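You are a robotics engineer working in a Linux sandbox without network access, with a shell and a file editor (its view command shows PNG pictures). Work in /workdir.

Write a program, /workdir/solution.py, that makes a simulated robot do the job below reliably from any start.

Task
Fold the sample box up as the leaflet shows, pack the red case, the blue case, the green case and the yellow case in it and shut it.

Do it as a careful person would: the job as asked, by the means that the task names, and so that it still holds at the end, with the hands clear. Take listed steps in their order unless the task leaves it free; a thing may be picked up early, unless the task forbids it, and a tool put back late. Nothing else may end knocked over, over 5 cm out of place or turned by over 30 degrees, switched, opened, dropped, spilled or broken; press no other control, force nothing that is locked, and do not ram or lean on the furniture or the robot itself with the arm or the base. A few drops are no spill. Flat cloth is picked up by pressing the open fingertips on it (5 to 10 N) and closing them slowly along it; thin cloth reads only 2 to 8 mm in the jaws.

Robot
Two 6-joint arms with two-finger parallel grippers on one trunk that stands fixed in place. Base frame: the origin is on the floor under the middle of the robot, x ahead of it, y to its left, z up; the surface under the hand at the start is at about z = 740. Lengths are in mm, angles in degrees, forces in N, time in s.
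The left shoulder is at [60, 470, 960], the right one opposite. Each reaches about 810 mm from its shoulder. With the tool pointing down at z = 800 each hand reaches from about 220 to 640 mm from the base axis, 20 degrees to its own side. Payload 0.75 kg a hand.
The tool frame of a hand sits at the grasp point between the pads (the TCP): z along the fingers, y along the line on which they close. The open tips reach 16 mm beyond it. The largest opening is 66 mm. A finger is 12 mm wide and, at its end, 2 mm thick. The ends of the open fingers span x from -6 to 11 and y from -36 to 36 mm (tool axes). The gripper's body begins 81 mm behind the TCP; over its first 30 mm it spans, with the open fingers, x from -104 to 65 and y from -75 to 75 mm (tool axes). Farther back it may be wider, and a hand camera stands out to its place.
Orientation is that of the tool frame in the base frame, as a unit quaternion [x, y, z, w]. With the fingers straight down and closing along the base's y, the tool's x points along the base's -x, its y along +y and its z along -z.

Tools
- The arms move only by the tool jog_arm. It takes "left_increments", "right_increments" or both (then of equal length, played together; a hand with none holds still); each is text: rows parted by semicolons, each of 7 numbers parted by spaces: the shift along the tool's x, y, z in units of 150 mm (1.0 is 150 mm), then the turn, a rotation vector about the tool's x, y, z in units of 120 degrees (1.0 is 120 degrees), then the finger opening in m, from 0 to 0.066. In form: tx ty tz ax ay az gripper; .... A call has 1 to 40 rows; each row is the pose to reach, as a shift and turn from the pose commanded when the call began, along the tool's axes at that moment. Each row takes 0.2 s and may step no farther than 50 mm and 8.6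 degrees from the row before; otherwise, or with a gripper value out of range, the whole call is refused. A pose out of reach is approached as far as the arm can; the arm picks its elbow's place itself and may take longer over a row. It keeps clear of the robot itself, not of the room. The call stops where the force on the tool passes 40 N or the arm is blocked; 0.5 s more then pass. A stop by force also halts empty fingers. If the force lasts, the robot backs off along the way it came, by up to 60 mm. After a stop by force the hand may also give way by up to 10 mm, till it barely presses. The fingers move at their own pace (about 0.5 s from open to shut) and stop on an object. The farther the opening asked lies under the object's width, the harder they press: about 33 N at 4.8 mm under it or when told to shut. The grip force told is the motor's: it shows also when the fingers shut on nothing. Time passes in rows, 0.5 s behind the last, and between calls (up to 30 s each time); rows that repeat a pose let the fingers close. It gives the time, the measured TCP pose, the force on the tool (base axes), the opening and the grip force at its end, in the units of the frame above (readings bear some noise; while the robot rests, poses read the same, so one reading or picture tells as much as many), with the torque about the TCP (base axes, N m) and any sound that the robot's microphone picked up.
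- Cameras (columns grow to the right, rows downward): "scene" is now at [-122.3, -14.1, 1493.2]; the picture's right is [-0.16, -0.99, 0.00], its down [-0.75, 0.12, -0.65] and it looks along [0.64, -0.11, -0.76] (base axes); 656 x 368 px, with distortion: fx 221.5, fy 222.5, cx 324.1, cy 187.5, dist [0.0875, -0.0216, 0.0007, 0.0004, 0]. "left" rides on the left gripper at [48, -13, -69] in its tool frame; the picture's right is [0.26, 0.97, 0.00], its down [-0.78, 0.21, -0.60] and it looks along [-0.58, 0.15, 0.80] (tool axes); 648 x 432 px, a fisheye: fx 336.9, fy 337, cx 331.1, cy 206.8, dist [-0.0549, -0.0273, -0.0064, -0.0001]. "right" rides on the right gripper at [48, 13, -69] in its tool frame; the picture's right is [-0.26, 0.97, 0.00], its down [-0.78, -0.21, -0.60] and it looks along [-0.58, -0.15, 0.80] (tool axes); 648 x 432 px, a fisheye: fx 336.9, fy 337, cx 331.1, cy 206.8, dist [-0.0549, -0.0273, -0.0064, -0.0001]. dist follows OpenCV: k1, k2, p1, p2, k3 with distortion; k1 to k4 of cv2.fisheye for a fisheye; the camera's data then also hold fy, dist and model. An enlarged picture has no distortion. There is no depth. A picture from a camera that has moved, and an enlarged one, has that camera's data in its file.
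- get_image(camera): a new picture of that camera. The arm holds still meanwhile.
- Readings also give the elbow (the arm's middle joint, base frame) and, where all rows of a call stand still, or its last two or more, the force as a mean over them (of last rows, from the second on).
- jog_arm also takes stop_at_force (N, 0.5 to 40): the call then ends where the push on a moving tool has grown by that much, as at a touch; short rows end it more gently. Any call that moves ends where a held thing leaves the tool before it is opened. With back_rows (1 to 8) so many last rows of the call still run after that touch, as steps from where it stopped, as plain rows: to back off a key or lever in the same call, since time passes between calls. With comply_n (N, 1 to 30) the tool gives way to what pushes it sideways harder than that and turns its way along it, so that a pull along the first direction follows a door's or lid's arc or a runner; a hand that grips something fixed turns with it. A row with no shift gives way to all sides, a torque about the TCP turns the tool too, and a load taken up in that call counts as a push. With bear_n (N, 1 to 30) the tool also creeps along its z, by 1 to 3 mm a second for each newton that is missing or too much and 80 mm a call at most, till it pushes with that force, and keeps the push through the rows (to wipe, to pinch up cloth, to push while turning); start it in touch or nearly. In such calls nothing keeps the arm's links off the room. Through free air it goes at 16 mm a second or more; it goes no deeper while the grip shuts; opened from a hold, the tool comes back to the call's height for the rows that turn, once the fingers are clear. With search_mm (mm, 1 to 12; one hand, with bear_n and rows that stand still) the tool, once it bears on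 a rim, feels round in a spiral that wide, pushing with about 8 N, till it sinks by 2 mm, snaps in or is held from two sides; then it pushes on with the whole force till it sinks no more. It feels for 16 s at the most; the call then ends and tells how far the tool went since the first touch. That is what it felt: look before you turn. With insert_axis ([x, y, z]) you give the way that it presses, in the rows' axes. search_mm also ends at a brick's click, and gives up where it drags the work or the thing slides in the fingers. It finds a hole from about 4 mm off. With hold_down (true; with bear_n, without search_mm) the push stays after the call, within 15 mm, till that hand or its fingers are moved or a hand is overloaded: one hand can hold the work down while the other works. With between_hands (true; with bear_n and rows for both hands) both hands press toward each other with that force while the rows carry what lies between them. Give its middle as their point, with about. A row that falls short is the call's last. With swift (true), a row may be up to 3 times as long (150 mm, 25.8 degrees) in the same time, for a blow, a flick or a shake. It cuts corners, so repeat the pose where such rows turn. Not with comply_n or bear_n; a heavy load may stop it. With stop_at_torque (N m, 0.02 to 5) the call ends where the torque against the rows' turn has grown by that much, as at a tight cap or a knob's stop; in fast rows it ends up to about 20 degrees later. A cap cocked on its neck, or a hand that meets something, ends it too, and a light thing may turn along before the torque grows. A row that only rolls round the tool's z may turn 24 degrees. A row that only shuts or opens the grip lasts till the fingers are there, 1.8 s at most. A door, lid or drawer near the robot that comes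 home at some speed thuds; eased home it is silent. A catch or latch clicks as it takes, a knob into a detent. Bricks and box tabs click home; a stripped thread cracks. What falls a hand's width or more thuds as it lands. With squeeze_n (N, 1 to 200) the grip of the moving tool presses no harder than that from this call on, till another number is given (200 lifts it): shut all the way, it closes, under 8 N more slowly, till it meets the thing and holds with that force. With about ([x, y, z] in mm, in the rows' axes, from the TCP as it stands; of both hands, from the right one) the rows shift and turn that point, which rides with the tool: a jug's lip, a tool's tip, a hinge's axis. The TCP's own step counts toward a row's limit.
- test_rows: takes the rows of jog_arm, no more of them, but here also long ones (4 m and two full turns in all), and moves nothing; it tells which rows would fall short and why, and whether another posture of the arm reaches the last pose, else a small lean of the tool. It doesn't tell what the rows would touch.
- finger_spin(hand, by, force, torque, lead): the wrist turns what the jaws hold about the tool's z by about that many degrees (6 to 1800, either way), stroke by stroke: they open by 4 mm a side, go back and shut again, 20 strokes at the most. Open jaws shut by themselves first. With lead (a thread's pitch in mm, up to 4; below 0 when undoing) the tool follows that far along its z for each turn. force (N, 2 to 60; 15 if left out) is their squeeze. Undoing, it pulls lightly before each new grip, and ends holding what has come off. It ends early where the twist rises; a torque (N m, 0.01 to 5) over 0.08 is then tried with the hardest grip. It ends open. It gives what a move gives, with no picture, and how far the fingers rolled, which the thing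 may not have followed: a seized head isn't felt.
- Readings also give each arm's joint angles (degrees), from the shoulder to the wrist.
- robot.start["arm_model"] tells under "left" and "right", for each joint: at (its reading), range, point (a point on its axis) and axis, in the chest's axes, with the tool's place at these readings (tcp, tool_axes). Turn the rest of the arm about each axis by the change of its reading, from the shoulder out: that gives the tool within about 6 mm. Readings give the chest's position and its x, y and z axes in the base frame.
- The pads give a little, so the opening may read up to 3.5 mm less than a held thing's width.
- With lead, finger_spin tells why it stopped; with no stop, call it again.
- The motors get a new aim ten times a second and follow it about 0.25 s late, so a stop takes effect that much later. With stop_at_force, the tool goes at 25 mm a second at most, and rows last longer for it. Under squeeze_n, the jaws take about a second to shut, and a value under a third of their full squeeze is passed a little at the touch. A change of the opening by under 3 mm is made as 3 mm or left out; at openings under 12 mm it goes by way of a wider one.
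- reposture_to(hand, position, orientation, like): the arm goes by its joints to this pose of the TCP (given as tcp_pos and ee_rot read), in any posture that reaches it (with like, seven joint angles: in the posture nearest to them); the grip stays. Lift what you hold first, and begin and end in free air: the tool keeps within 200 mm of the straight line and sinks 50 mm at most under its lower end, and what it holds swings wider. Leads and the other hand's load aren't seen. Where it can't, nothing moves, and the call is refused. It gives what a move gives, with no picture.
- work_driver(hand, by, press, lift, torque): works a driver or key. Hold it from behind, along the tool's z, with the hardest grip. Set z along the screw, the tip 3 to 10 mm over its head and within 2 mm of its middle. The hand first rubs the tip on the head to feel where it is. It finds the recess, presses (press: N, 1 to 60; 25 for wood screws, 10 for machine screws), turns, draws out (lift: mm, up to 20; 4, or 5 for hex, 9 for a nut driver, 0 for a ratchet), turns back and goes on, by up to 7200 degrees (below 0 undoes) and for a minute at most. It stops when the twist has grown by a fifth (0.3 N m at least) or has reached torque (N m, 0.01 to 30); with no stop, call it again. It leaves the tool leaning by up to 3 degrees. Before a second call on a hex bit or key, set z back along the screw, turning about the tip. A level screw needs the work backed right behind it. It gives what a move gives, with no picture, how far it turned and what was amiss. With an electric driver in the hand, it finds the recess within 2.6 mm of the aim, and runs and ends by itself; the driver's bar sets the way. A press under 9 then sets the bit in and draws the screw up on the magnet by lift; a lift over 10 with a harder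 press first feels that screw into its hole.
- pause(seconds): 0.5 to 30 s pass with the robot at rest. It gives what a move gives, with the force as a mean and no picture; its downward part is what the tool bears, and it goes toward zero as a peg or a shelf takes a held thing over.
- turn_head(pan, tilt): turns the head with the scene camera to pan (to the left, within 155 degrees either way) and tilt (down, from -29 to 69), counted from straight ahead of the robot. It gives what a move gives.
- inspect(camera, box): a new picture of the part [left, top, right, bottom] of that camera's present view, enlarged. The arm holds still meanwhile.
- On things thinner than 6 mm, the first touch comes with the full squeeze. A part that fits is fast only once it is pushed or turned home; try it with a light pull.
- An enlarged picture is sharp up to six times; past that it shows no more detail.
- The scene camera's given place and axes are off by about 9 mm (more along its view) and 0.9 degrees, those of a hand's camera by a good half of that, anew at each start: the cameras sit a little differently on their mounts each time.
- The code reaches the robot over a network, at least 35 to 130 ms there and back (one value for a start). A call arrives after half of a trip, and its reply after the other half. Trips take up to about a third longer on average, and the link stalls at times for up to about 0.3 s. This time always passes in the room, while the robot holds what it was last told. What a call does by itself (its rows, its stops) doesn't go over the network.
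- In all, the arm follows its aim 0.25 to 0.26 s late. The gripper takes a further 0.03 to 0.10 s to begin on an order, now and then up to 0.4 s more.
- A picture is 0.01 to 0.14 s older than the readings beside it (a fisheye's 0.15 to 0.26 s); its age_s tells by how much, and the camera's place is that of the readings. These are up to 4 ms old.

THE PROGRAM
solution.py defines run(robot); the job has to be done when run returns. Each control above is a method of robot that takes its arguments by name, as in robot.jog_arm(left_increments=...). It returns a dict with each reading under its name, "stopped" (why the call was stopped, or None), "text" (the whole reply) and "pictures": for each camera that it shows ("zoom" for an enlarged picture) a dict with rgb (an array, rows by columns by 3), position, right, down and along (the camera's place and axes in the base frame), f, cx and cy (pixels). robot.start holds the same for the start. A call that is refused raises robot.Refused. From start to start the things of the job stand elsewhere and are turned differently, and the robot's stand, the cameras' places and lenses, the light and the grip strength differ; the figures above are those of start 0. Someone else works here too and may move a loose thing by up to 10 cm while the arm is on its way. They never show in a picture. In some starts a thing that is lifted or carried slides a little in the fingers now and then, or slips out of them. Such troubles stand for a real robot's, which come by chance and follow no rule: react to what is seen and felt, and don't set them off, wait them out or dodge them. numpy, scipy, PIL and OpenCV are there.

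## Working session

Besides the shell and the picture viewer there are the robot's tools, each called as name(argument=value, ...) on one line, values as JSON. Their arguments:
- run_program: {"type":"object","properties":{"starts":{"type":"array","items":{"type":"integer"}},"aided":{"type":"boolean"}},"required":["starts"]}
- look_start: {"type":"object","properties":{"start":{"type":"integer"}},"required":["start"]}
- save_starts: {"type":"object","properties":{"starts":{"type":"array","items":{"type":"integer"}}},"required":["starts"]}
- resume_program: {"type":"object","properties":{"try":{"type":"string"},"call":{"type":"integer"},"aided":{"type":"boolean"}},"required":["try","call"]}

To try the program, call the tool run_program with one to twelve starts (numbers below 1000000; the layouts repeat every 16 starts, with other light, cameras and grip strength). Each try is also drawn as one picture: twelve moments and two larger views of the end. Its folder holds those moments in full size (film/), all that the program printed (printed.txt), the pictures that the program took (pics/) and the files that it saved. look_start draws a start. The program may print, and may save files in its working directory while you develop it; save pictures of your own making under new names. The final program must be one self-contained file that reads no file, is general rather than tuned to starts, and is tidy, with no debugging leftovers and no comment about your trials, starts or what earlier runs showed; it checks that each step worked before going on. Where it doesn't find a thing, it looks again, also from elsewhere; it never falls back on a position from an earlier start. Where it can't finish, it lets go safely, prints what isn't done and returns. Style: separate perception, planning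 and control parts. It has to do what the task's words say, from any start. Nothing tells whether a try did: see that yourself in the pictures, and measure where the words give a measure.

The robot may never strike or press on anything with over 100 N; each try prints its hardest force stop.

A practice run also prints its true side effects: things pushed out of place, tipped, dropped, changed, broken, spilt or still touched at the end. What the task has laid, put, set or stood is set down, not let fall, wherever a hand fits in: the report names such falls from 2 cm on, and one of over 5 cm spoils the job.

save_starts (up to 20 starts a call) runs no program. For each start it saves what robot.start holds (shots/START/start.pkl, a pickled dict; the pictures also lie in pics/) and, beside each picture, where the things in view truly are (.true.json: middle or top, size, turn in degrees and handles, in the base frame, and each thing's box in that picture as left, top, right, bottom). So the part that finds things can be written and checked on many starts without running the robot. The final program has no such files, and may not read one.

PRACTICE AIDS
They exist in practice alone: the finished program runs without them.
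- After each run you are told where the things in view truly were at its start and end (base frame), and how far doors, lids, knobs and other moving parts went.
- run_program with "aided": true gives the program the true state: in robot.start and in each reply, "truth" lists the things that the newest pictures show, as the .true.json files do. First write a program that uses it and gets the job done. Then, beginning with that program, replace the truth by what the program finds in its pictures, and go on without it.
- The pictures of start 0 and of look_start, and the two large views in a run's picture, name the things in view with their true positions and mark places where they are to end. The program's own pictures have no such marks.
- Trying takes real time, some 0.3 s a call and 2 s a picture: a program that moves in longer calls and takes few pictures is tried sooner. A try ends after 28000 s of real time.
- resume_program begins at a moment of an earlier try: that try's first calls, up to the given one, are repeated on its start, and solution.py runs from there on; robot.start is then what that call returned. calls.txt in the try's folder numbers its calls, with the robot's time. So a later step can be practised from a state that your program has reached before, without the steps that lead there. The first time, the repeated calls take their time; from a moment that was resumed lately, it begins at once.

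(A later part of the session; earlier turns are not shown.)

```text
truly, parts that move: sample box back wall turns from 90 (shut) to 0 (open) degrees: -0 at the start, -0.5 to 90.6 on the way, 87.3 at the end; sample box lid turns from 90 (shut) to 0 (open) degrees: 0 at the start, -1.6 to 93.2 on the way, 93.2 at the end; sample box left lid wing turns from 90 (shut) to 0 (open) degrees: 0 at the start, 0 to 158.1 on the way, 93 at the end; sample box left back ear turns from 90 (shut) to 0 (open) degrees: 0 at the start, -24.8 to 155.9 on the way, 91.2 at the end; sample box front wall turns from 90 (shut) to 0 (open) degrees: -0 at the start, -0.2 to 90.6 on the way, 89.3 at the end; sample box wall top turns from 90 (shut) to 0 (open) degrees: -0 at the start, -0 to 97.4 on the way, 88.6 at the end; sample box inner wall turns from 90 (shut) to 0 (open) degrees: 0 at the start, -0.1 to 110.9 on the way, 90.5 at the end; sample box lid flap turns from 90 (shut) to 0 (open) degrees: 0 at the start, 0 to 118.1 on the way, 86.3 at the end
Done: looking round.
Measured: side+ 20 degrees.
Measured: side+ 84 degrees.
Done: side+.
Measured: side- 20 degrees.
Measured: side- 84 degrees.
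Done: side-.
Measured: back ear+ 92 degrees.
Done: back ear+.
Measured: back ear- 95 degrees.
Done: back ear-.
Measured: front ear+ 83 degrees.
Done: front ear+.
Measured: front ear- 84 degrees.
Done: front ear-.
Measured: front -1, top -1, inner 16 degrees.
Measured: front 52, top 67, inner 15 degrees.
Measured: front 91, top 87, inner 90 degrees.
Measured: front 91, top 94, inner 83 degrees.
Done: front.
Done: red.
Done: blue.
Done: green.
Done: yellow.
Done: checking the cases.
Measured: wing- 26 degrees.
Measured: wing- 92 degrees.
Done: wing-.
Measured: wing+ 30 degrees.
Measured: wing+ 102 degrees.
Done: wing+.
Measured: flap 24 degrees.
Measured: flap 68 degrees.
Done: flap.
Done: checking the cases again.
Measured: back 3, lid 2, flap 66 degrees.
Measured: back 6, lid 4, flap 62 degrees.
Measured: back 37, lid 4, flap 61 degrees.
Measured: back 88, lid 93, flap 76 degrees.
Done: lid.

start 123: the program ran to its end; ended at 1529 s after 807 calls; force stops 0; side effects: none; picture: runs/143_start123/film.png
truly, at the start (base frame, mm): sample box middle [347.0, -36.0, 741.0], turned 10.0 degrees; red case middle [458.0, -371.0, 749.0], turned 8.0 degrees; sample box inside top [347.0, -34.0, 743.0], turned 10.0 degrees; blue case middle [447.0, -263.0, 749.0], turned 149.0 degrees; green case middle [378.0, 417.0, 749.0], turned -119.0 degrees; yellow case middle [435.0, 279.0, 749.0], turned 129.0 degrees; sample box back wall middle [329.0, 62.0, 741.0], turned to -0.0 degrees (shut 90.0, open 0.0); sample box lid middle [313.0, 154.0, 741.0], turned to 0.0 degrees (shut 90.0, open 0.0); sample box right lid wing middle [415.0, 176.0, 741.0], turned to 0.0 degrees (shut 90.0, open 0.0); sample box right back ear middle [442.0, 81.0, 741.0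], turned to 0.0 degrees (shut 90.0, open 0.0); sample box front wall middle [365.0, -134.0, 741.0], turned to -0.0 degrees (shut 90.0, open 0.0); sample box wall top middle [369.0, -159.0, 741.0], turned to -0.0 degrees (shut 90.0, open 0.0); sample box inner wall middle [374.0, -184.0, 741.0], turned to 0.0 degrees (shut 90.0, open 0.0); sample box left lid wing middle [210.0, 139.0, 741.0], turned to 0.0 degrees (shut 90.0, open 0.0); sample box left back ear middle [217.0, 41.0, 741.0], turned to 0.0 degrees (shut 90.0, open 0.0); sample box left front ear middle [253.0, -156.0, 741.0], turned to -0.0 degrees (shut 90.0, open 0.0)
truly, at the end (base frame, mm): sample box middle [344.0, -89.0, 741.0], turned 5.0 degrees; sample box inside top [344.0, -87.0, 743.0], turned 5.0 degrees; blue case middle [311.0, -113.0, 752.0], turned 94.0 degrees; yellow case middle [307.0, -59.0, 752.0], turned -175.0 degrees; sample box wall top middle [351.0, -162.0, 787.0], turned to 88.9 degrees (shut 90.0, open 0.0); sample box front wall middle [351.0, -166.0, 764.0], turned to 89.3 degrees (shut 90.0, open 0.0); sample box inner wall middle [350.0, -159.0, 765.0], turned to 90.2 degrees (shut 90.0, open 0.0); sample box lid flap middle [350.0, -154.0, 766.0], turned to 86.0 degrees (shut 90.0, open 0.0); sample box left side middle [253.0, -97.0, 764.0], turned to 91.3 degrees (shut 90.0, open 0.0); sample box lid middle [343.0, -82.0, 785.0], turned to 93.6 degrees (shut 90.0, open 0.0); sample box left lid wing middle [258.0, -92.0, 768.0], turned to 94.0 degrees (shut 90.0, open 0.0); sample box right lid wing middle [427.0, -77.0, 768.0], turned to 101.3 degrees (shut 90.0, open 0.0); sample box right side middle [435.0, -81.0, 764.0], turned to 89.3 degrees (shut 90.0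, open 0.0); notebook middle [666.0, 540.0, 774.0], turned -95.0 degrees
truly, parts that move: sample box back wall turns from 90 (shut) to 0 (open) degrees: -0 at the start, -0.7 to 90.6 on the way, 87.3 at the end; sample box lid turns from 90 (shut) to 0 (open) degrees: 0 at the start, -0.7 to 93.6 on the way, 93.6 at the end; sample box right lid wing turns from 90 (shut) to 0 (open) degrees: 0 at the start, 0 to 172 on the way, 101.3 at the end; sample box right back ear turns from 90 (shut) to 0 (open) degrees: 0 at the start, -23.6 to 154.3 on the way, 89.4 at the end; sample box front wall turns from 90 (shut) to 0 (open) degrees: -0 at the start, -0.2 to 90.6 on the way, 89.3 at the end; sample box wall top turns from 90 (shut) to 0 (open) degrees: -0 at the start, -0 to 98 on the way, 88.9 at the end; sample box inner wall turns from 90 (shut) to 0 (open) degrees: 0 at the start, 0 to 109.3 on the way, 90.2 at the end; sample box left lid wing turns from 90 (shut) to 0 (open) degrees: 0 at the start, 0 to 159.9 on the way, 94 at the end
Done: looking round.
Measured: side+ 22 degrees.
Measured: side+ 84 degrees.
Done: side+.
Measured: side- 17 degrees.
Measured: side- 82 degrees.
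Done: side-.
Measured: back ear+ 91 degrees.
Done: back ear+.
Measured: back ear- 94 degrees.
Done: back ear-.
Measured: front ear+ 83 degrees.
Done: front ear+.
Measured: front ear- 81 degrees.
Done: front ear-.
Measured: front 0, top 6, inner 6 degrees.
Measured: front 49, top 76, inner -1 degrees.
Measured: front 90, top 93, inner 86 degrees.
Measured: front 91, top 98, inner 80 degrees.
Done: front.
Done: red.
Done: blue.
Done: green.
Done: yellow.
Done: checking the cases.
Measured: wing- 23 degrees.
Measured: wing- 93 degrees.
Done: wing-.
Measured: wing+ 9 degrees.
Measured: wing+ 21 degrees.
Measured: wing+ 100 degrees.
Done: wing+.
Measured: flap 23 degrees.
Measured: flap 68 degrees.
Done: flap.
Done: checking the cases again.
Measured: back 6, lid -0, flap 65 degrees.
Measured: back 37, lid 4, flap 65 degrees.
Measured: back 88, lid 94, flap 83 degrees.
Done: lid.

start 124: the program ran to its end; ended at 1649 s after 867 calls; force stops 0; side effects: none; picture: runs/143_start124/film.png
truly, at the start (base frame, mm): sample box middle [480.0, -7.0, 741.0], turned -5.0 degrees; red case middle [469.0, -319.0, 749.0], turned -1.0 degrees; sample box inside top [480.0, -6.0, 743.0], turned -5.0 degrees; blue case middle [645.0, -295.0, 749.0], turned 93.0 degrees; green case middle [312.0, 267.0, 749.0], turned 81.0 degrees; yellow case middle [314.0, 409.0, 749.0], turned -173.0 degrees; sample box left front ear middle [356.0, -98.0, 741.0], turned to -0.0 degrees (shut 90.0, open 0.0); sample box left side middle [366.0, 3.0, 741.0], turned to 0.0 degrees (shut 90.0, open 0.0); sample box wall top middle [468.0, -132.0, 741.0], turned to -0.0 degrees (shut 90.0, open 0.0); sample box inner wall middle [465.0, -157.0, 741.0], turned to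 0.0 degrees (shut 90.0, open 0.0); sample box front wall middle [470.0, -106.0, 741.0], turned to -0.0 degrees (shut 90.0, open 0.0); sample box left back ear middle [375.0, 102.0, 741.0], turned to 0.0 degrees (shut 90.0, open 0.0); sample box left lid wing middle [394.0, 198.0, 741.0], turned to 0.0 degrees (shut 90.0, open 0.0); sample box right front ear middle [583.0, -119.0, 741.0], turned to -0.0 degrees (shut 90.0, open 0.0); sample box back wall middle [489.0, 91.0, 741.0], turned to -0.0 degrees (shut 90.0, open 0.0); sample box right side middle [593.0, -18.0, 741.0], turned to 0.0 degrees (shut 90.0, open 0.0)
truly, at the end (base frame, mm): yellow case middle [333.0, -2.0, 752.0], turned -179.0 degrees; sample box wall top middle [370.0, -110.0, 787.0], turned to 88.7 degrees (shut 90.0, open 0.0); sample box front wall middle [370.0, -113.0, 764.0], turned to 89.3 degrees (shut 90.0, open 0.0); sample box inner wall middle [370.0, -106.0, 765.0], turned to 90.4 degrees (shut 90.0, open 0.0); sample box lid flap middle [370.0, -102.0, 766.0], turned to 85.8 degrees (shut 90.0, open 0.0)
truly, parts that move: sample box left front ear turns from 90 (shut) to 0 (open) degrees: -0 at the start, -21.8 to 142.5 on the way, 89.6 at the end; sample box left side turns from 90 (shut) to 0 (open) degrees: 0 at the start, 0 to 145.8 on the way, 89.2 at the end; sample box wall top turns from 90 (shut) to 0 (open) degrees: -0 at the start, -0 to 98.1 on the way, 88.7 at the end; sample box inner wall turns from 90 (shut) to 0 (open) degrees: 0 at the start, 0 to 111.8 on the way, 90.4 at the end; sample box front wall turns from 90 (shut) to 0 (open) degrees: -0 at the start, -0.2 to 90.7 on the way, 89.3 at the end; sample box left back ear turns from 90 (shut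) to 0 (open) degrees: 0 at the start, -22.2 to 153.7 on the way, 89.7 at the end; sample box left lid wing turns from 90 (shut) to 0 (open) degrees: 0 at the start, 0 to 159.6 on the way, 94 at the end; sample box right front ear turns from 90 (shut) to 0 (open) degrees: -0 at the start, -27.9 to 138.4 on the way, 89.6 at the end
Done: looking round.
Measured: side+ 5 degrees.
Measured: side+ 15 degrees.
Measured: side+ 84 degrees.
Done: side+.
Measured: side- 21 degrees.
Measured: side- 85 degrees.
Done: side-.
Measured: back ear+ 91 degrees.
Done: back ear+.
Measured: back ear- 91 degrees.
Done: back ear-.
Measured: front ear+ 82 degrees.
Done: front ear+.
Measured: front ear- 83 degrees.
Done: front ear-.
Measured: front -0, top 7, inner 5 degrees.
Measured: front 51, top 59, inner 19 degrees.
Measured: front 90, top 90, inner 88 degrees.
Measured: front 90, top 94, inner 83 degrees.
Done: front.
Done: red.
Done: blue.
Done: green.
Done: yellow.
Done: checking the cases.
Measured: wing- 23 degrees.
Measured: wing- 94 degrees.
Done: wing-.
Measured: wing+ 7 degrees.
Measured: wing+ 19 degrees.
Measured: wing+ 102 degrees.
Done: wing+.
Measured: flap 20 degrees.
Measured: flap 67 degrees.
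Done: flap.
Done: checking the cases again.
Measured: back 6, lid -1, flap 65 degrees.
Measured: back 37, lid 5, flap 62 degrees.
Measured: back 90, lid 93, flap 57 degrees.
Done: lid.
```

```bash
cd /workdir; cmp solution.py built_143.py && echo same; ls runs | grep '^143'; ls runs/143_start112 runs/143_start112/film
```

```text
same
143_start112
143_start113
143_start115
143_start117
143_start119
143_start120
143_start121
143_start122
143_start123
143_start124
runs/143_start112:
calls.txt
film
film.png
pics
printed.txt
solution.py

runs/143_start112/film:
00_0s.png
01_47s.png
02_106s.png
03_175s.png
04_292s.png
05_472s.png
06_740s.png
07_916s.png
08_1130s.png
09_1397s.png
10_1722s.png
11_2029s.png
```

View /workdir/runs/143_start112/film.png

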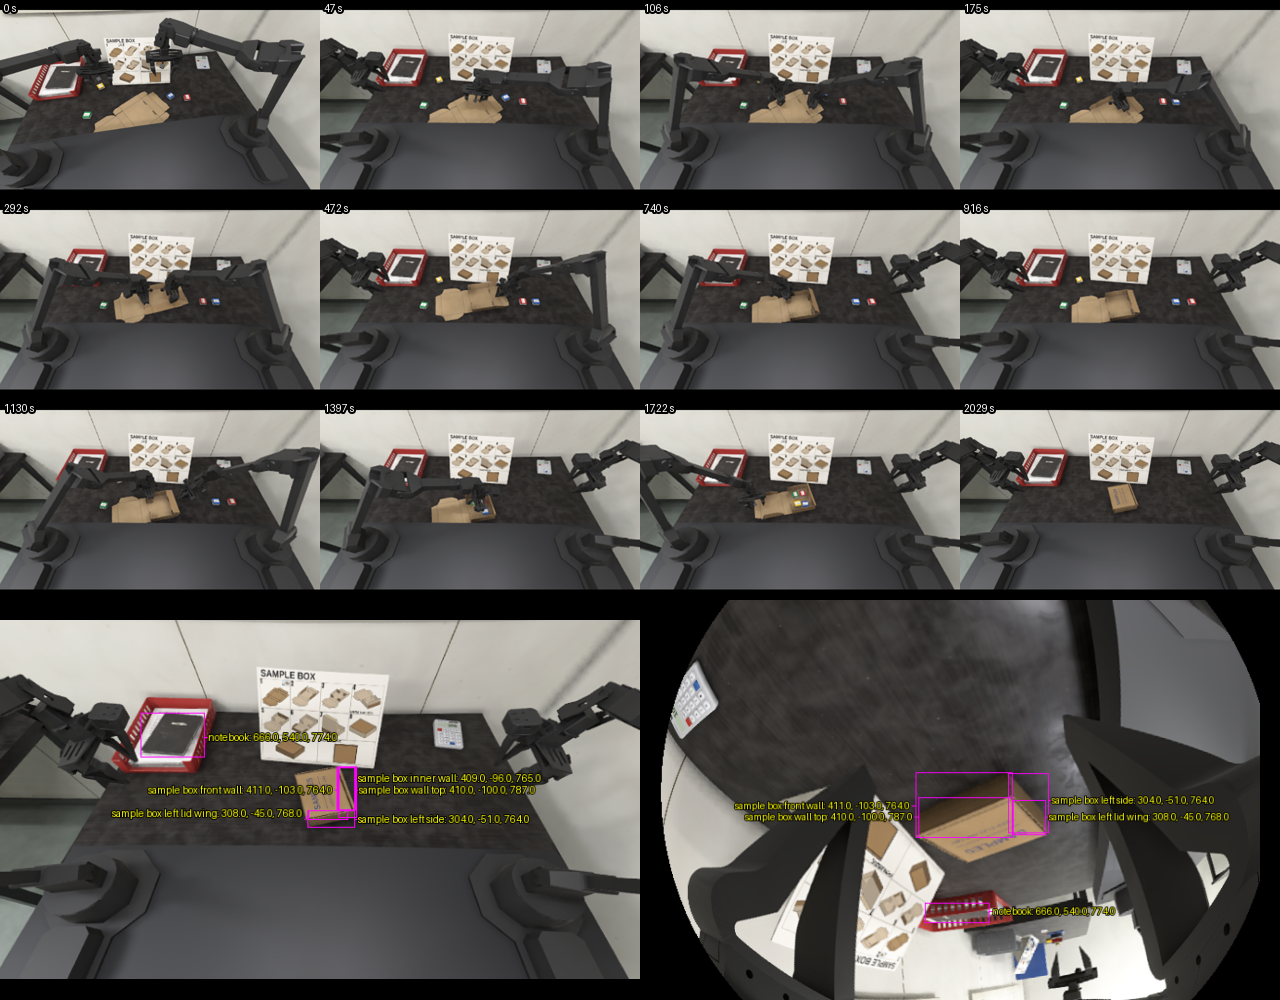

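```bash
cd /workdir; for s in 112 113 115 117 119 120 121 122 123 124; do echo $s; ls runs/143_start$s/pics | grep png | tail -8 | tr '\n' ' '; echo; done; cat runs/143_start112/printed.txt | tail -40
```

```text
112
973_zoom.png 974_zoom.png 989_zoom.png 990_zoom.png 991_zoom.png 992_zoom.png 995_zoom.png 996_zoom.png 
113
850_zoom.png 858_zoom.png 860_zoom.png 862_zoom.png 873_zoom.png 874_zoom.png 875_zoom.png 876_zoom.png 
115
872_zoom.png 878_zoom.png 885_zoom.png 887_zoom.png 898_zoom.png 899_zoom.png 900_zoom.png 901_zoom.png 
117
876_zoom.png 882_zoom.png 888_zoom.png 890_zoom.png 902_zoom.png 903_zoom.png 904_zoom.png 905_zoom.png 
119
844_zoom.png 852_zoom.png 858_zoom.png 861_zoom.png 873_zoom.png 874_zoom.png 875_zoom.png 876_zoom.png 
120
949_zoom.png 953_zoom.png 958_zoom.png 960_zoom.png 973_zoom.png 974_zoom.png 975_zoom.png 976_zoom.png 
121
813_zoom.png 817_zoom.png 823_zoom.png 825_zoom.png 838_zoom.png 839_zoom.png 840_zoom.png 841_zoom.png 
122
805_zoom.png 811_zoom.png 818_zoom.png 820_zoom.png 831_zoom.png 832_zoom.png 833_zoom.png 834_zoom.png 
123
840_zoom.png 846_zoom.png 848_zoom.png 850_zoom.png 862_zoom.png 863_zoom.png 864_zoom.png 865_zoom.png 
124
902_zoom.png 908_zoom.png 910_zoom.png 912_zoom.png 924_zoom.png 925_zoom.png 926_zoom.png 927_zoom.png 
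Measured: back ear+ 89 degrees.
Done: back ear+.
Measured: back ear- 94 degrees.
Done: back ear-.
Measured: front ear+ 81 degrees.
Done: front ear+.
Measured: front ear- 79 degrees.
Done: front ear-.
Measured: front 0, top 8, inner 5 degrees.
Measured: front 50, top 65, inner 17 degrees.
Measured: front 51, top 58, inner 54 degrees.
Measured: front 40, top 58, inner 61 degrees.
Measured: front 52, top 58, inner 59 degrees.
Measured: front 46, top 63, inner 53 degrees.
Measured: front 52, top 56, inner 61 degrees.
Measured: front 49, top 69, inner 45 degrees.
Measured: front 90, top 87, inner 90 degrees.
Measured: front 90, top 92, inner 86 degrees.
Done: front.
Done: red.
Done: blue.
Done: green.
Done: yellow.
Done: checking the cases.
Measured: wing- 27 degrees.
Measured: wing- 94 degrees.
Done: wing-.
Measured: wing+ 8 degrees.
Measured: wing+ 16 degrees.
Measured: wing+ 98 degrees.
Done: wing+.
Measured: flap 22 degrees.
Measured: flap 68 degrees.
Done: flap.
Done: checking the cases again.
Measured: back 0, lid 7, flap 63 degrees.
Measured: back 5, lid 4, flap 58 degrees.
Measured: back 38, lid 3, flap 60 degrees.
Measured: back 88, lid 94, flap 116 degrees.
Done: lid.
```

run_program(starts=[130,132,134,125,126,127])

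```text
start 130: the program ran to its end; ended at 1604 s after 863 calls; force stops 0; side effects: none; picture: runs/144_start130/film.png
truly, at the start (base frame, mm): sample box middle [483.0, -17.0, 741.0], turned 19.0 degrees; red case middle [450.0, -264.0, 749.0], turned 104.0 degrees; sample box inside top [483.0, -15.0, 743.0], turned 19.0 degrees; blue case middle [598.0, -248.0, 749.0], turned -10.0 degrees; green case middle [405.0, 351.0, 749.0], turned 118.0 degrees; yellow case middle [551.0, 347.0, 749.0], turned -27.0 degrees; sample box lid flap middle [390.0, 250.0, 741.0], turned to 0.0 degrees (shut 90.0, open 0.0); sample box lid middle [420.0, 166.0, 741.0], turned to 0.0 degrees (shut 90.0, open 0.0); sample box left lid wing middle [321.0, 134.0, 741.0], turned to 0.0 degrees (shut 90.0, open 0.0); sample box back wall middle [451.0, 77.0, 741.0], turned to -0.0 degrees (shut 90.0, open 0.0); sample box right lid wing middle [517.0, 203.0, 741.0], turned to 0.0 degrees (shut 90.0, open 0.0); sample box left back ear middle [343.0, 39.0, 741.0], turned to 0.0 degrees (shut 90.0, open 0.0); sample box right back ear middle [558.0, 114.0, 741.0], turned to 0.0 degrees (shut 90.0, open 0.0); sample box left front ear middle [409.0, -150.0, 741.0], turned to -0.0 degrees (shut 90.0, open 0.0); sample box left side middle [375.0, -54.0, 741.0], turned to 0.0 degrees (shut 90.0, open 0.0); sample box front wall middle [516.0, -111.0, 741.0], turned to -0.0 degrees (shut 90.0, open 0.0)
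truly, at the end (base frame, mm): sample box middle [374.0, -38.0, 741.0], turned -7.0 degrees; red case middle [407.0, -69.0, 752.0], turned 82.0 degrees; blue case middle [331.0, -61.0, 752.0], turned -7.0 degrees; green case middle [416.0, -12.0, 752.0], turned 81.0 degrees; yellow case middle [338.0, 0.0, 752.0], turned -7.0 degrees; sample box wall top middle [365.0, -111.0, 787.0], turned to 88.6 degrees (shut 90.0, open 0.0); sample box front wall middle [365.0, -114.0, 764.0], turned to 89.3 degrees (shut 90.0, open 0.0); sample box inner wall middle [366.0, -107.0, 765.0], turned to 90.5 degrees (shut 90.0, open 0.0); sample box lid flap middle [366.0, -102.0, 768.0], turned to 86.6 degrees (shut 90.0, open 0.0); sample box left back ear middle [317.0, 43.0, 764.0], turned to 89.3 degrees (shut 90.0, open 0.0)
truly, parts that move: sample box lid flap turns from 90 (shut) to 0 (open) degrees: 0 at the start, 0 to 114.7 on the way, 86.6 at the end; sample box lid turns from 90 (shut) to 0 (open) degrees: 0 at the start, -1 to 92.9 on the way, 92.9 at the end; sample box left lid wing turns from 90 (shut) to 0 (open) degrees: 0 at the start, 0 to 161.9 on the way, 95.4 at the end; sample box back wall turns from 90 (shut) to 0 (open) degrees: -0 at the start, -0.5 to 90.6 on the way, 87.2 at the end; sample box right lid wing turns from 90 (shut) to 0 (open) degrees: 0 at the start, 0 to 172 on the way, 101.6 at the end; sample box left back ear turns from 90 (shut) to 0 (open) degrees: 0 at the start, -23.7 to 155.2 on the way, 89.3 at the end; sample box right back ear turns from 90 (shut) to 0 (open) degrees: 0 at the start, -24.1 to 155.7 on the way, 89.4 at the end; sample box left front ear turns from 90 (shut) to 0 (open) degrees: -0 at the start, -23.3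 to 140.7 on the way, 89.6 at the end
Done: looking round.
Measured: side+ 18 degrees.
Measured: side+ 84 degrees.
Done: side+.
Measured: side- 20 degrees.
Measured: side- 85 degrees.
Done: side-.
Measured: back ear+ 92 degrees.
Done: back ear+.
Measured: back ear- 93 degrees.
Done: back ear-.
Measured: front ear+ 82 degrees.
Done: front ear+.
Measured: front ear- 81 degrees.
Done: front ear-.
Measured: front 1, top 7, inner 5 degrees.
Measured: front 51, top 71, inner 6 degrees.
Measured: front 91, top 89, inner 88 degrees.
Measured: front 90, top 97, inner 80 degrees.
Done: front.
Done: red.
Done: blue.
Done: green.
Done: yellow.
Done: checking the cases.
Measured: wing- 6 degrees.
Measured: wing- 19 degrees.
Measured: wing- 94 degrees.
Done: wing-.
Measured: wing+ 22 degrees.
Measured: wing+ 103 degrees.
Done: wing+.
Measured: flap 25 degrees.
Measured: flap 66 degrees.
Done: flap.
Done: checking the cases again.
Measured: back 4, lid 0, flap 64 degrees.
Measured: back 38, lid 4, flap 63 degrees.
Measured: back 87, lid 94, flap 84 degrees.
Done: lid.

start 132: the program ran to its end; ended at 1552 s after 836 calls; force stops 0; side effects: none; picture: runs/144_start132/film.png
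truly, at the start (base frame, mm): sample box middle [324.0, -94.0, 741.0], turned 1.0 degrees; red case middle [441.0, -327.0, 749.0], turned -116.0 degrees; sample box inside top [324.0, -93.0, 743.0], turned 1.0 degrees; blue case middle [300.0, -313.0, 749.0], turned -54.0 degrees; green case middle [313.0, 262.0, 749.0], turned 141.0 degrees; yellow case middle [575.0, 270.0, 749.0], turned 176.0 degrees; sample box front wall middle [327.0, -194.0, 741.0], turned to -0.0 degrees (shut 90.0, open 0.0); sample box wall top middle [328.0, -219.0, 741.0], turned to -0.0 degrees (shut 90.0, open 0.0); sample box right front ear middle [441.0, -193.0, 741.0], turned to -0.0 degrees (shut 90.0, open 0.0); sample box inner wall middle [328.0, -245.0, 741.0], turned to 0.0 degrees (shut 90.0, open 0.0); sample box right side middle [438.0, -91.0, 741.0], turned to 0.0 degrees (shut 90.0, open 0.0); sample box left front ear middle [213.0, -199.0, 741.0], turned to -0.0 degrees (shut 90.0, open 0.0); sample box left side middle [210.0, -97.0, 741.0], turned to 0.0 degrees (shut 90.0, open 0.0); sample box lid middle [319.0, 99.0, 741.0], turned to 0.0 degrees (shut 90.0, open 0.0); sample box left lid wing middle [215.0, 99.0, 741.0], turned to 0.0 degrees (shut 90.0, open 0.0); sample box back wall middle [322.0, 5.0, 741.0], turned to -0.0 degrees (shut 90.0, open 0.0)
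truly, at the end (base frame, mm): yellow case middle [346.0, -29.0, 752.0], turned 179.0 degrees; sample box wall top middle [382.0, -135.0, 787.0], turned to 88.9 degrees (shut 90.0, open 0.0); sample box front wall middle [381.0, -139.0, 764.0], turned to 89.3 degrees (shut 90.0, open 0.0); sample box inner wall middle [382.0, -132.0, 765.0], turned to 90.2 degrees (shut 90.0, open 0.0); sample box lid flap middle [382.0, -127.0, 764.0], turned to 85.4 degrees (shut 90.0, open 0.0); sample box left side middle [292.0, -60.0, 764.0], turned to 89.4 degrees (shut 90.0, open 0.0); sample box left lid wing middle [298.0, -55.0, 767.0], turned to 94.5 degrees (shut 90.0, open 0.0); sample box lid middle [383.0, -55.0, 784.0], turned to 94.2 degrees (shut 90.0, open 0.0); notebook middle [666.0, 540.0, 774.0], turned -95.0 degrees
truly, parts that move: sample box front wall turns from 90 (shut) to 0 (open) degrees: -0 at the start, -0.2 to 90.6 on the way, 89.3 at the end; sample box wall top turns from 90 (shut) to 0 (open) degrees: -0 at the start, -0 to 97.8 on the way, 88.9 at the end; sample box right front ear turns from 90 (shut) to 0 (open) degrees: -0 at the start, -22.5 to 140.5 on the way, 89.6 at the end; sample box inner wall turns from 90 (shut) to 0 (open) degrees: 0 at the start, -0.1 to 109.6 on the way, 90.2 at the end; sample box right side turns from 90 (shut) to 0 (open) degrees: 0 at the start, 0 to 144.2 on the way, 90.3 at the end; sample box left front ear turns from 90 (shut) to 0 (open) degrees: -0 at the start, -27.9 to 141.1 on the way, 89.6 at the end; sample box left side turns from 90 (shut) to 0 (open) degrees: 0 at the start, 0 to 146.7 on the way, 89.4 at the end; sample box lid turns from 90 (shut) to 0 (open) degrees: 0 at the start,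 -0.8 to 94.2 on the way, 94.2 at the end
Done: looking round.
Measured: side+ 20 degrees.
Measured: side+ 83 degrees.
Done: side+.
Measured: side- 20 degrees.
Measured: side- 85 degrees.
Done: side-.
Measured: back ear+ 92 degrees.
Done: back ear+.
Measured: back ear- 92 degrees.
Done: back ear-.
Measured: front ear+ 83 degrees.
Done: front ear+.
Measured: front ear- 81 degrees.
Done: front ear-.
Measured: front 0, top 4, inner 10 degrees.
Measured: front 50, top 67, inner 11 degrees.
Measured: front 88, top 76, inner 102 degrees.
Measured: front 88, top 94, inner 84 degrees.
Done: front.
Done: red.
Done: blue.
Done: green.
Done: yellow.
Done: checking the cases.
Measured: wing- 4 degrees.
Measured: wing- 9 degrees.
Measured: wing- 30 degrees.
Measured: wing- 95 degrees.
Done: wing-.
Measured: wing+ 29 degrees.
Measured: wing+ 103 degrees.
Done: wing+.
Measured: flap 26 degrees.
Measured: flap 66 degrees.
Done: flap.
Done: checking the cases again.
Measured: back 5, lid 0, flap 64 degrees.
Measured: back 41, lid -1, flap 64 degrees.
Measured: back 90, lid 93, flap 56 degrees.
Done: lid.

start 134: the program ran to its end; ended at 1518 s after 843 calls; force stops 0; side effects: none; picture: runs/144_start134/film.png
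truly, at the start (base frame, mm): sample box middle [411.0, -74.0, 741.0], turned 29.0 degrees; red case middle [455.0, -388.0, 749.0], turned 10.0 degrees; sample box inside top [410.0, -72.0, 743.0], turned 29.0 degrees; blue case middle [613.0, -345.0, 749.0], turned -150.0 degrees; green case middle [548.0, 344.0, 749.0], turned -155.0 degrees; yellow case middle [569.0, 172.0, 749.0], turned -6.0 degrees; sample box left front ear middle [362.0, -218.0, 741.0], turned to -0.0 degrees (shut 90.0, open 0.0); sample box left side middle [312.0, -130.0, 741.0], turned to 0.0 degrees (shut 90.0, open 0.0); sample box front wall middle [460.0, -160.0, 741.0], turned to -0.0 degrees (shut 90.0, open 0.0); sample box wall top middle [472.0, -183.0, 741.0], turned to -0.0 degrees (shut 90.0, open 0.0); sample box inner wall middle [485.0, -205.0, 741.0], turned to 0.0 degrees (shut 90.0, open 0.0); sample box lid middle [316.0, 95.0, 741.0], turned to -0.0 degrees (shut 90.0, open 0.0); sample box back wall middle [362.0, 13.0, 741.0], turned to -0.0 degrees (shut 90.0, open 0.0); sample box right lid wing middle [405.0, 148.0, 741.0], turned to 0.0 degrees (shut 90.0, open 0.0); sample box right back ear middle [462.0, 68.0, 741.0], turned to 0.0 degrees (shut 90.0, open 0.0); sample box lid flap middle [272.0, 173.0, 741.0], turned to 0.0 degrees (shut 90.0, open 0.0)
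truly, at the end (base frame, mm): sample box middle [414.0, -33.0, 741.0], turned 7.0 degrees; red case middle [454.0, -52.0, 752.0], turned 8.0 degrees; yellow case middle [372.0, -13.0, 752.0], turned 98.0 degrees; sample box wall top middle [423.0, -106.0, 787.0], turned to 88.6 degrees (shut 90.0, open 0.0); sample box front wall middle [423.0, -110.0, 764.0], turned to 89.3 degrees (shut 90.0, open 0.0); sample box inner wall middle [422.0, -103.0, 765.0], turned to 90.5 degrees (shut 90.0, open 0.0); sample box lid flap middle [422.0, -98.0, 765.0], turned to 85.6 degrees (shut 90.0, open 0.0); sample box left side middle [323.0, -45.0, 764.0], turned to 89.4 degrees (shut 90.0, open 0.0); sample box left lid wing middle [328.0, -39.0, 768.0], turned to 94.7 degrees (shut 90.0, open 0.0)
truly, parts that move: sample box left front ear turns from 90 (shut) to 0 (open) degrees: -0 at the start, -26.8 to 139.9 on the way, 89.6 at the end; sample box left side turns from 90 (shut) to 0 (open) degrees: 0 at the start, 0 to 147.6 on the way, 89.4 at the end; sample box front wall turns from 90 (shut) to 0 (open) degrees: -0 at the start, -0.2 to 90.6 on the way, 89.3 at the end; sample box wall top turns from 90 (shut) to 0 (open) degrees: -0 at the start, -0 to 98.9 on the way, 88.6 at the end; sample box inner wall turns from 90 (shut) to 0 (open) degrees: 0 at the start, -0.1 to 111.6 on the way, 90.5 at the end; sample box lid turns from 90 (shut) to 0 (open) degrees: -0 at the start, -0.8 to 94 on the way, 94 at the end; sample box back wall turns from 90 (shut) to 0 (open) degrees: -0 at the start, -0.7 to 90.6 on the way, 87.3 at the end; sample box right lid wing turns from 90 (shut) to 0 (open) degrees: 0 at the start, 0 to 172 on the way, 101.5 at the end
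Done: looking round.
Measured: side+ 20 degrees.
Measured: side+ 86 degrees.
Done: side+.
Measured: side- 4 degrees.
Measured: side- 21 degrees.
Measured: side- 85 degrees.
Done: side-.
Measured: back ear+ 91 degrees.
Done: back ear+.
Measured: back ear- 93 degrees.
Done: back ear-.
Measured: front ear+ 83 degrees.
Done: front ear+.
Measured: front ear- 81 degrees.
Done: front ear-.
Measured: front 0, top 9, inner 1 degrees.
Measured: front 51, top 64, inner 16 degrees.
Measured: front 90, top 88, inner 91 degrees.
Measured: front 90, top 94, inner 84 degrees.
Done: front.
Done: red.
Done: blue.
Done: green.
Done: yellow.
Done: checking the cases.
Measured: wing- 18 degrees.
Measured: wing- 95 degrees.
Done: wing-.
Measured: wing+ 25 degrees.
Measured: wing+ 102 degrees.
Done: wing+.
Measured: flap 23 degrees.
Measured: flap 65 degrees.
Done: flap.
Done: checking the cases again.
Measured: back 5, lid 0, flap 63 degrees.
Measured: back 40, lid 1, flap 65 degrees.
Measured: back 90, lid 93, flap 70 degrees.
Done: lid.

start 125: the program ran to its end; ended at 1385 s after 708 calls; force stops 0; side effects: none; picture: runs/144_start125/film.png
truly, at the start (base frame, mm): sample box middle [346.0, -18.0, 741.0], turned 5.0 degrees; red case middle [544.0, -477.0, 749.0], turned 180.0 degrees; sample box inside top [346.0, -16.0, 743.0], turned 5.0 degrees; blue case middle [479.0, -335.0, 749.0], turned -168.0 degrees; green case middle [419.0, 389.0, 749.0], turned -29.0 degrees; yellow case middle [660.0, 244.0, 749.0], turned 156.0 degrees; sample box inner wall middle [358.0, -168.0, 741.0], turned to 0.0 degrees (shut 90.0, open 0.0); sample box wall top middle [356.0, -142.0, 741.0], turned to -0.0 degrees (shut 90.0, open 0.0); sample box back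 wall middle [338.0, 81.0, 741.0], turned to -0.0 degrees (shut 90.0, open 0.0); sample box front wall middle [354.0, -117.0, 741.0], turned to -0.0 degrees (shut 90.0, open 0.0); sample box lid middle [331.0, 175.0, 741.0], turned to 0.0 degrees (shut 90.0, open 0.0); sample box right back ear middle [452.0, 90.0, 741.0], turned to 0.0 degrees (shut 90.0, open 0.0); sample box right front ear middle [468.0, -110.0, 741.0], turned to -0.0 degrees (shut 90.0, open 0.0); sample box left back ear middle [225.0, 71.0, 741.0], turned to 0.0 degrees (shut 90.0, open 0.0); sample box left front ear middle [241.0, -128.0, 741.0], turned to -0.0 degrees (shut 90.0, open 0.0); sample box right lid wing middle [434.0, 186.0, 741.0], turned to 0.0 degrees (shut 90.0, open 0.0)
truly, at the end (base frame, mm): sample box middle [375.0, -65.0, 741.0], turned -1.0 degrees; yellow case middle [339.0, -36.0, 752.0], turned 90.0 degrees; sample box wall top middle [375.0, -139.0, 787.0], turned to 89.1 degrees (shut 90.0, open 0.0); sample box front wall middle [375.0, -142.0, 764.0], turned to 89.3 degrees (shut 90.0, open 0.0); sample box inner wall middle [375.0, -135.0, 764.0], turned to 90.0 degrees (shut 90.0, open 0.0); sample box lid flap middle [375.0, -130.0, 768.0], turned to 86.7 degrees (shut 90.0, open 0.0); sample box left side middle [284.0, -64.0, 764.0], turned to 89.2 degrees (shut 90.0, open 0.0); sample box left lid wing middle [290.0, -60.0, 769.0], turned to 95.0 degrees (shut 90.0, open 0.0); sample box lid middle [376.0, -58.0, 786.0], turned to 92.8 degrees (shut 90.0, open 0.0)
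truly, parts that move: sample box inner wall turns from 90 (shut) to 0 (open) degrees: 0 at the start, -0.1 to 105.2 on the way, 90 at the end; sample box wall top turns from 90 (shut) to 0 (open) degrees: -0 at the start, -0 to 97.9 on the way, 89.1 at the end; sample box back wall turns from 90 (shut) to 0 (open) degrees: -0 at the start, -0.3 to 90.6 on the way, 87.2 at the end; sample box front wall turns from 90 (shut) to 0 (open) degrees: -0 at the start, -0.2 to 90.7 on the way, 89.3 at the end; sample box lid turns from 90 (shut) to 0 (open) degrees: 0 at the start, -0.9 to 92.8 on the way, 92.8 at the end; sample box right back ear turns from 90 (shut) to 0 (open) degrees: 0 at the start, -27.8 to 155.9 on the way, 89.4 at the end; sample box right front ear turns from 90 (shut) to 0 (open) degrees: -0 at the start, -27.9 to 140 on the way, 89.6 at the end; sample box left back ear turns from 90 (shut) to 0 (open) degrees: 0 at the start, -26.4 to 155.9 on the way, 91.1 at the end
Done: looking round.
Measured: side+ 19 degrees.
Measured: side+ 85 degrees.
Done: side+.
Measured: side- 21 degrees.
Measured: side- 85 degrees.
Done: side-.
Measured: back ear+ 93 degrees.
Done: back ear+.
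Measured: back ear- 95 degrees.
Done: back ear-.
Measured: front ear+ 82 degrees.
Done: front ear+.
Measured: front ear- 80 degrees.
Done: front ear-.
Measured: front -1, top 8, inner 7 degrees.
Measured: front 51, top 73, inner 3 degrees.
Measured: front 90, top 87, inner 92 degrees.
Measured: front 89, top 94, inner 83 degrees.
Done: front.
Done: red.
Done: blue.
Done: green.
Done: yellow.
Done: checking the cases.
Measured: wing- 20 degrees.
Measured: wing- 94 degrees.
Done: wing-.
Measured: wing+ 26 degrees.
Measured: wing+ 102 degrees.
Done: wing+.
Measured: flap 26 degrees.
Measured: flap 65 degrees.
Done: flap.
Done: checking the cases again.
Measured: back 5, lid 0, flap 62 degrees.
Measured: back 39, lid 2, flap 64 degrees.
Measured: back 88, lid 93, flap 78 degrees.
Done: lid.

start 126: the program ran to its end; ended at 1426 s after 768 calls; force stops 0; side effects: none; picture: runs/144_start126/film.png
truly, at the start (base frame, mm): sample box middle [399.0, 67.0, 741.0], turned 13.0 degrees; red case middle [485.0, -226.0, 749.0], turned -149.0 degrees; sample box inside top [399.0, 68.0, 743.0], turned 13.0 degrees; blue case middle [599.0, -217.0, 749.0], turned 70.0 degrees; green case middle [741.0, 383.0, 749.0], turned 92.0 degrees; yellow case middle [542.0, 337.0, 749.0], turned 125.0 degrees; sample box lid middle [357.0, 255.0, 741.0], turned to 0.0 degrees (shut 90.0, open 0.0); sample box left front ear middle [310.0, -57.0, 741.0], turned to -0.0 degrees (shut 90.0, open 0.0); sample box back wall middle [377.0, 164.0, 741.0], turned to -0.0 degrees (shut 90.0, open 0.0); sample box left lid wing middle [255.0, 236.0, 741.0], turned to 0.0 degrees (shut 90.0, open 0.0); sample box lid flap middle [337.0, 343.0, 741.0], turned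 to 0.0 degrees (shut 90.0, open 0.0); sample box left side middle [288.0, 42.0, 741.0], turned to 0.0 degrees (shut 90.0, open 0.0); sample box right lid wing middle [458.0, 281.0, 741.0], turned to 0.0 degrees (shut 90.0, open 0.0); sample box left back ear middle [266.0, 138.0, 741.0], turned to 0.0 degrees (shut 90.0, open 0.0); sample box right back ear middle [489.0, 188.0, 741.0], turned to 0.0 degrees (shut 90.0, open 0.0); sample box front wall middle [421.0, -30.0, 741.0], turned to -0.0 degrees (shut 90.0, open 0.0)
truly, at the end (base frame, mm): sample box middle [381.0, -31.0, 741.0], turned 0.0 degrees; yellow case middle [341.0, -1.0, 752.0], turned 90.0 degrees; sample box wall top middle [380.0, -104.0, 787.0], turned to 88.9 degrees (shut 90.0, open 0.0); sample box front wall middle [380.0, -108.0, 764.0], turned to 89.3 degrees (shut 90.0, open 0.0); sample box inner wall middle [380.0, -100.0, 765.0], turned to 90.2 degrees (shut 90.0, open 0.0); sample box lid flap middle [381.0, -96.0, 766.0], turned to 86.0 degrees (shut 90.0, open 0.0); sample box back wall middle [382.0, 47.0, 764.0], turned to 87.3 degrees (shut 90.0, open 0.0)
truly, parts that move: sample box lid turns from 90 (shut) to 0 (open) degrees: 0 at the start, -0.9 to 93.5 on the way, 93.5 at the end; sample box left front ear turns from 90 (shut) to 0 (open) degrees: -0 at the start, -27.9 to 142.7 on the way, 89.6 at the end; sample box back wall turns from 90 (shut) to 0 (open) degrees: -0 at the start, -0.1 to 90.6 on the way, 87.3 at the end; sample box left lid wing turns from 90 (shut) to 0 (open) degrees: 0 at the start, 0 to 158.4 on the way, 93.4 at the end; sample box lid flap turns from 90 (shut) to 0 (open) degrees: 0 at the start, 0 to 112.9 on the way, 86 at the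 end; sample box left side turns from 90 (shut) to 0 (open) degrees: 0 at the start, 0 to 146.6 on the way, 89.2 at the end; sample box right lid wing turns from 90 (shut) to 0 (open) degrees: 0 at the start, 0 to 172 on the way, 101.2 at the end; sample box left back ear turns from 90 (shut) to 0 (open) degrees: 0 at the start, -27.9 to 152.3 on the way, 89.4 at the end
Done: looking round.
Measured: side+ 21 degrees.
Measured: side+ 84 degrees.
Done: side+.
Measured: side- 19 degrees.
Measured: side- 84 degrees.
Done: side-.
Measured: back ear+ 93 degrees.
Done: back ear+.
Measured: back ear- 90 degrees.
Done: back ear-.
Measured: front ear+ 84 degrees.
Done: front ear+.
Measured: front ear- 83 degrees.
Done: front ear-.
Measured: front 1, top 9, inner 2 degrees.
Measured: front 51, top 60, inner 25 degrees.
Measured: front 88, top 76, inner 102 degrees.
Measured: front 88, top 92, inner 86 degrees.
Done: front.
Done: red.
Done: blue.
Done: green.
Done: yellow.
Done: checking the cases.
Measured: wing- 24 degrees.
Measured: wing- 94 degrees.
Done: wing-.
Measured: wing+ 25 degrees.
Measured: wing+ 102 degrees.
Done: wing+.
Measured: flap 24 degrees.
Measured: flap 65 degrees.
Done: flap.
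Done: checking the cases again.
Measured: back 5, lid 1, flap 63 degrees.
Measured: back 38, lid 2, flap 62 degrees.
Measured: back 90, lid 93, flap 63 degrees.
Done: lid.

start 127: the program ran to its end; ended at 1601 s after 881 calls; force stops 0; side effects: none; picture: runs/144_start127/film.png
truly, at the start (base frame, mm): sample box middle [353.0, -50.0, 741.0], turned 32.0 degrees; red case middle [488.0, -337.0, 749.0], turned -137.0 degrees; sample box inside top [352.0, -49.0, 743.0], turned 32.0 degrees; blue case middle [491.0, -461.0, 749.0], turned 74.0 degrees; green case middle [399.0, 306.0, 749.0], turned -23.0 degrees; yellow case middle [511.0, 247.0, 749.0], turned -82.0 degrees; sample box back wall middle [301.0, 34.0, 741.0], turned to -0.0 degrees (shut 90.0, open 0.0); sample box right back ear middle [398.0, 93.0, 741.0], turned to 0.0 degrees (shut 90.0, open 0.0); sample box right lid wing middle [339.0, 171.0, 741.0], turned to 0.0 degrees (shut 90.0, open 0.0); sample box lid middle [252.0, 114.0, 741.0], turned to 0.0 degrees (shut 90.0, open 0.0); sample box right side middle [450.0, 9.0, 741.0], turned to 0.0 degrees (shut 90.0, open 0.0); sample box left front ear middle [309.0, -197.0, 741.0], turned to -0.0 degrees (shut 90.0, open 0.0); sample box inner wall middle [432.0, -179.0, 741.0], turned to 0.0 degrees (shut 90.0, open 0.0); sample box wall top middle [419.0, -157.0, 741.0], turned to -0.0 degrees (shut 90.0, open 0.0); sample box front wall middle [405.0, -135.0, 741.0], turned to -0.0 degrees (shut 90.0, open 0.0); sample box left back ear middle [204.0, -26.0, 741.0], turned to 0.0 degrees (shut 90.0, open 0.0)
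truly, at the end (base frame, mm): yellow case middle [373.0, -46.0, 752.0], turned -82.0 degrees; sample box wall top middle [431.0, -138.0, 787.0], turned to 88.8 degrees (shut 90.0, open 0.0); sample box front wall middle [432.0, -141.0, 764.0], turned to 89.3 degrees (shut 90.0, open 0.0); sample box inner wall middle [431.0, -134.0, 765.0], turned to 90.3 degrees (shut 90.0, open 0.0); sample box lid flap middle [430.0, -130.0, 767.0], turned to 86.3 degrees (shut 90.0, open 0.0); sample box left side middle [329.0, -79.0, 764.0], turned to 89.3 degrees (shut 90.0, open 0.0); sample box left lid wing middle [335.0, -74.0, 769.0], turned to 94.2 degrees (shut 90.0, open 0.0); notebook middle [666.0, 490.0, 774.0], turned -95.0 degrees; stack of paper middle [671.0, 500.0, 756.0], turned -88.0 degrees; sample box lid middle [419.0, -58.0, 786.0], turned to 93.2 degrees (shut 90.0, open 0.0); letter tray middle [666.0, 500.0, 772.0], turned -89.0 degrees
truly, parts that move: sample box back wall turns from 90 (shut) to 0 (open) degrees: -0 at the start, -0.5 to 90.6 on the way, 87.2 at the end; sample box right back ear turns from 90 (shut) to 0 (open) degrees: 0 at the start, -27.9 to 159.4 on the way, 89.3 at the end; sample box right lid wing turns from 90 (shut) to 0 (open) degrees: 0 at the start, 0 to 172 on the way, 100.7 at the end; sample box lid turns from 90 (shut) to 0 (open) degrees: 0 at the start, -1 to 93.3 on the way, 93.2 at the end; sample box right side turns from 90 (shut) to 0 (open) degrees: 0 at the start, 0 to 146.6 on the way, 89.3 at the end; sample box left front ear turns from 90 (shut) to 0 (open) degrees: -0 at the start, -25 to 138.3 on the way, 89.6 at the end; sample box inner wall turns from 90 (shut) to 0 (open) degrees: 0 at the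 start, -0.2 to 111.8 on the way, 90.3 at the end; sample box wall top turns from 90 (shut) to 0 (open) degrees: -0 at the start, -0 to 98.1 on the way, 88.8 at the end
Done: looking round.
Measured: side+ 17 degrees.
Measured: side+ 78 degrees.
Measured: side+ 86 degrees.
Done: side+.
Measured: side- 17 degrees.
Measured: side- 84 degrees.
Done: side-.
Measured: back ear+ 93 degrees.
Done: back ear+.
Measured: back ear- 91 degrees.
Done: back ear-.
Measured: front ear+ 81 degrees.
Done: front ear+.
Measured: front ear- 80 degrees.
Done: front ear-.
Measured: front 0, top 9, inner 4 degrees.
Measured: front 51, top 50, inner 31 degrees.
Measured: front 90, top 89, inner 90 degrees.
Measured: front 90, top 97, inner 81 degrees.
Done: front.
Done: red.
Done: blue.
Done: green.
Done: yellow.
Done: checking the cases.
Measured: wing- 27 degrees.
Measured: wing- 94 degrees.
Done: wing-.
Measured: wing+ 9 degrees.
Measured: wing+ 17 degrees.
Measured: wing+ 100 degrees.
Done: wing+.
Measured: flap 25 degrees.
Measured: flap 68 degrees.
Done: flap.
Done: checking the cases again.
Measured: back 5, lid -0, flap 66 degrees.
Measured: back 38, lid 2, flap 60 degrees.
Measured: back 88, lid 93, flap 90 degrees.
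Done: lid.
```

```bash
cd /workdir; cat > dev/ends.py <<'EOF'
import sys,glob,os
from PIL import Image, ImageDraw
runs=sorted(sum([glob.glob('runs/%s_start*'%n) for n in sys.argv[2:]],[]))
W,H=320,213
cols=4
rows=len(runs)
im=Image.new('RGB',(W*cols,H*rows))
for i,r in enumerate(runs):
    ps=sorted(glob.glob(r+'/pics/*.png'),key=lambda p:int(os.path.basename(p).split('_')[0]))[-4:]
    for j,p in enumerate(ps):
        a=Image.open(p).convert('RGB'); a.thumbnail((W,H))
        im.paste(a,(j*W,i*H))
    ImageDraw.Draw(im).text((3,i*H+3),r[5:],fill=(255,255,0))
im.save(sys.argv[1]); print(im.size)
EOF
python3 dev/ends.py /tmp/ends_144.png 144; python3 dev/ends.py /tmp/ends_143.png 143; python3 -c "
from PIL import Image
a=Image.open('/tmp/ends_143.png'); a.crop((0,0,1280,1065)).save('/tmp/ends_143a.png'); a.crop((0,1065,1280,2130)).save('/tmp/ends_143b.png')"
```

```text
(1280, 1278)
(1280, 2130)
```

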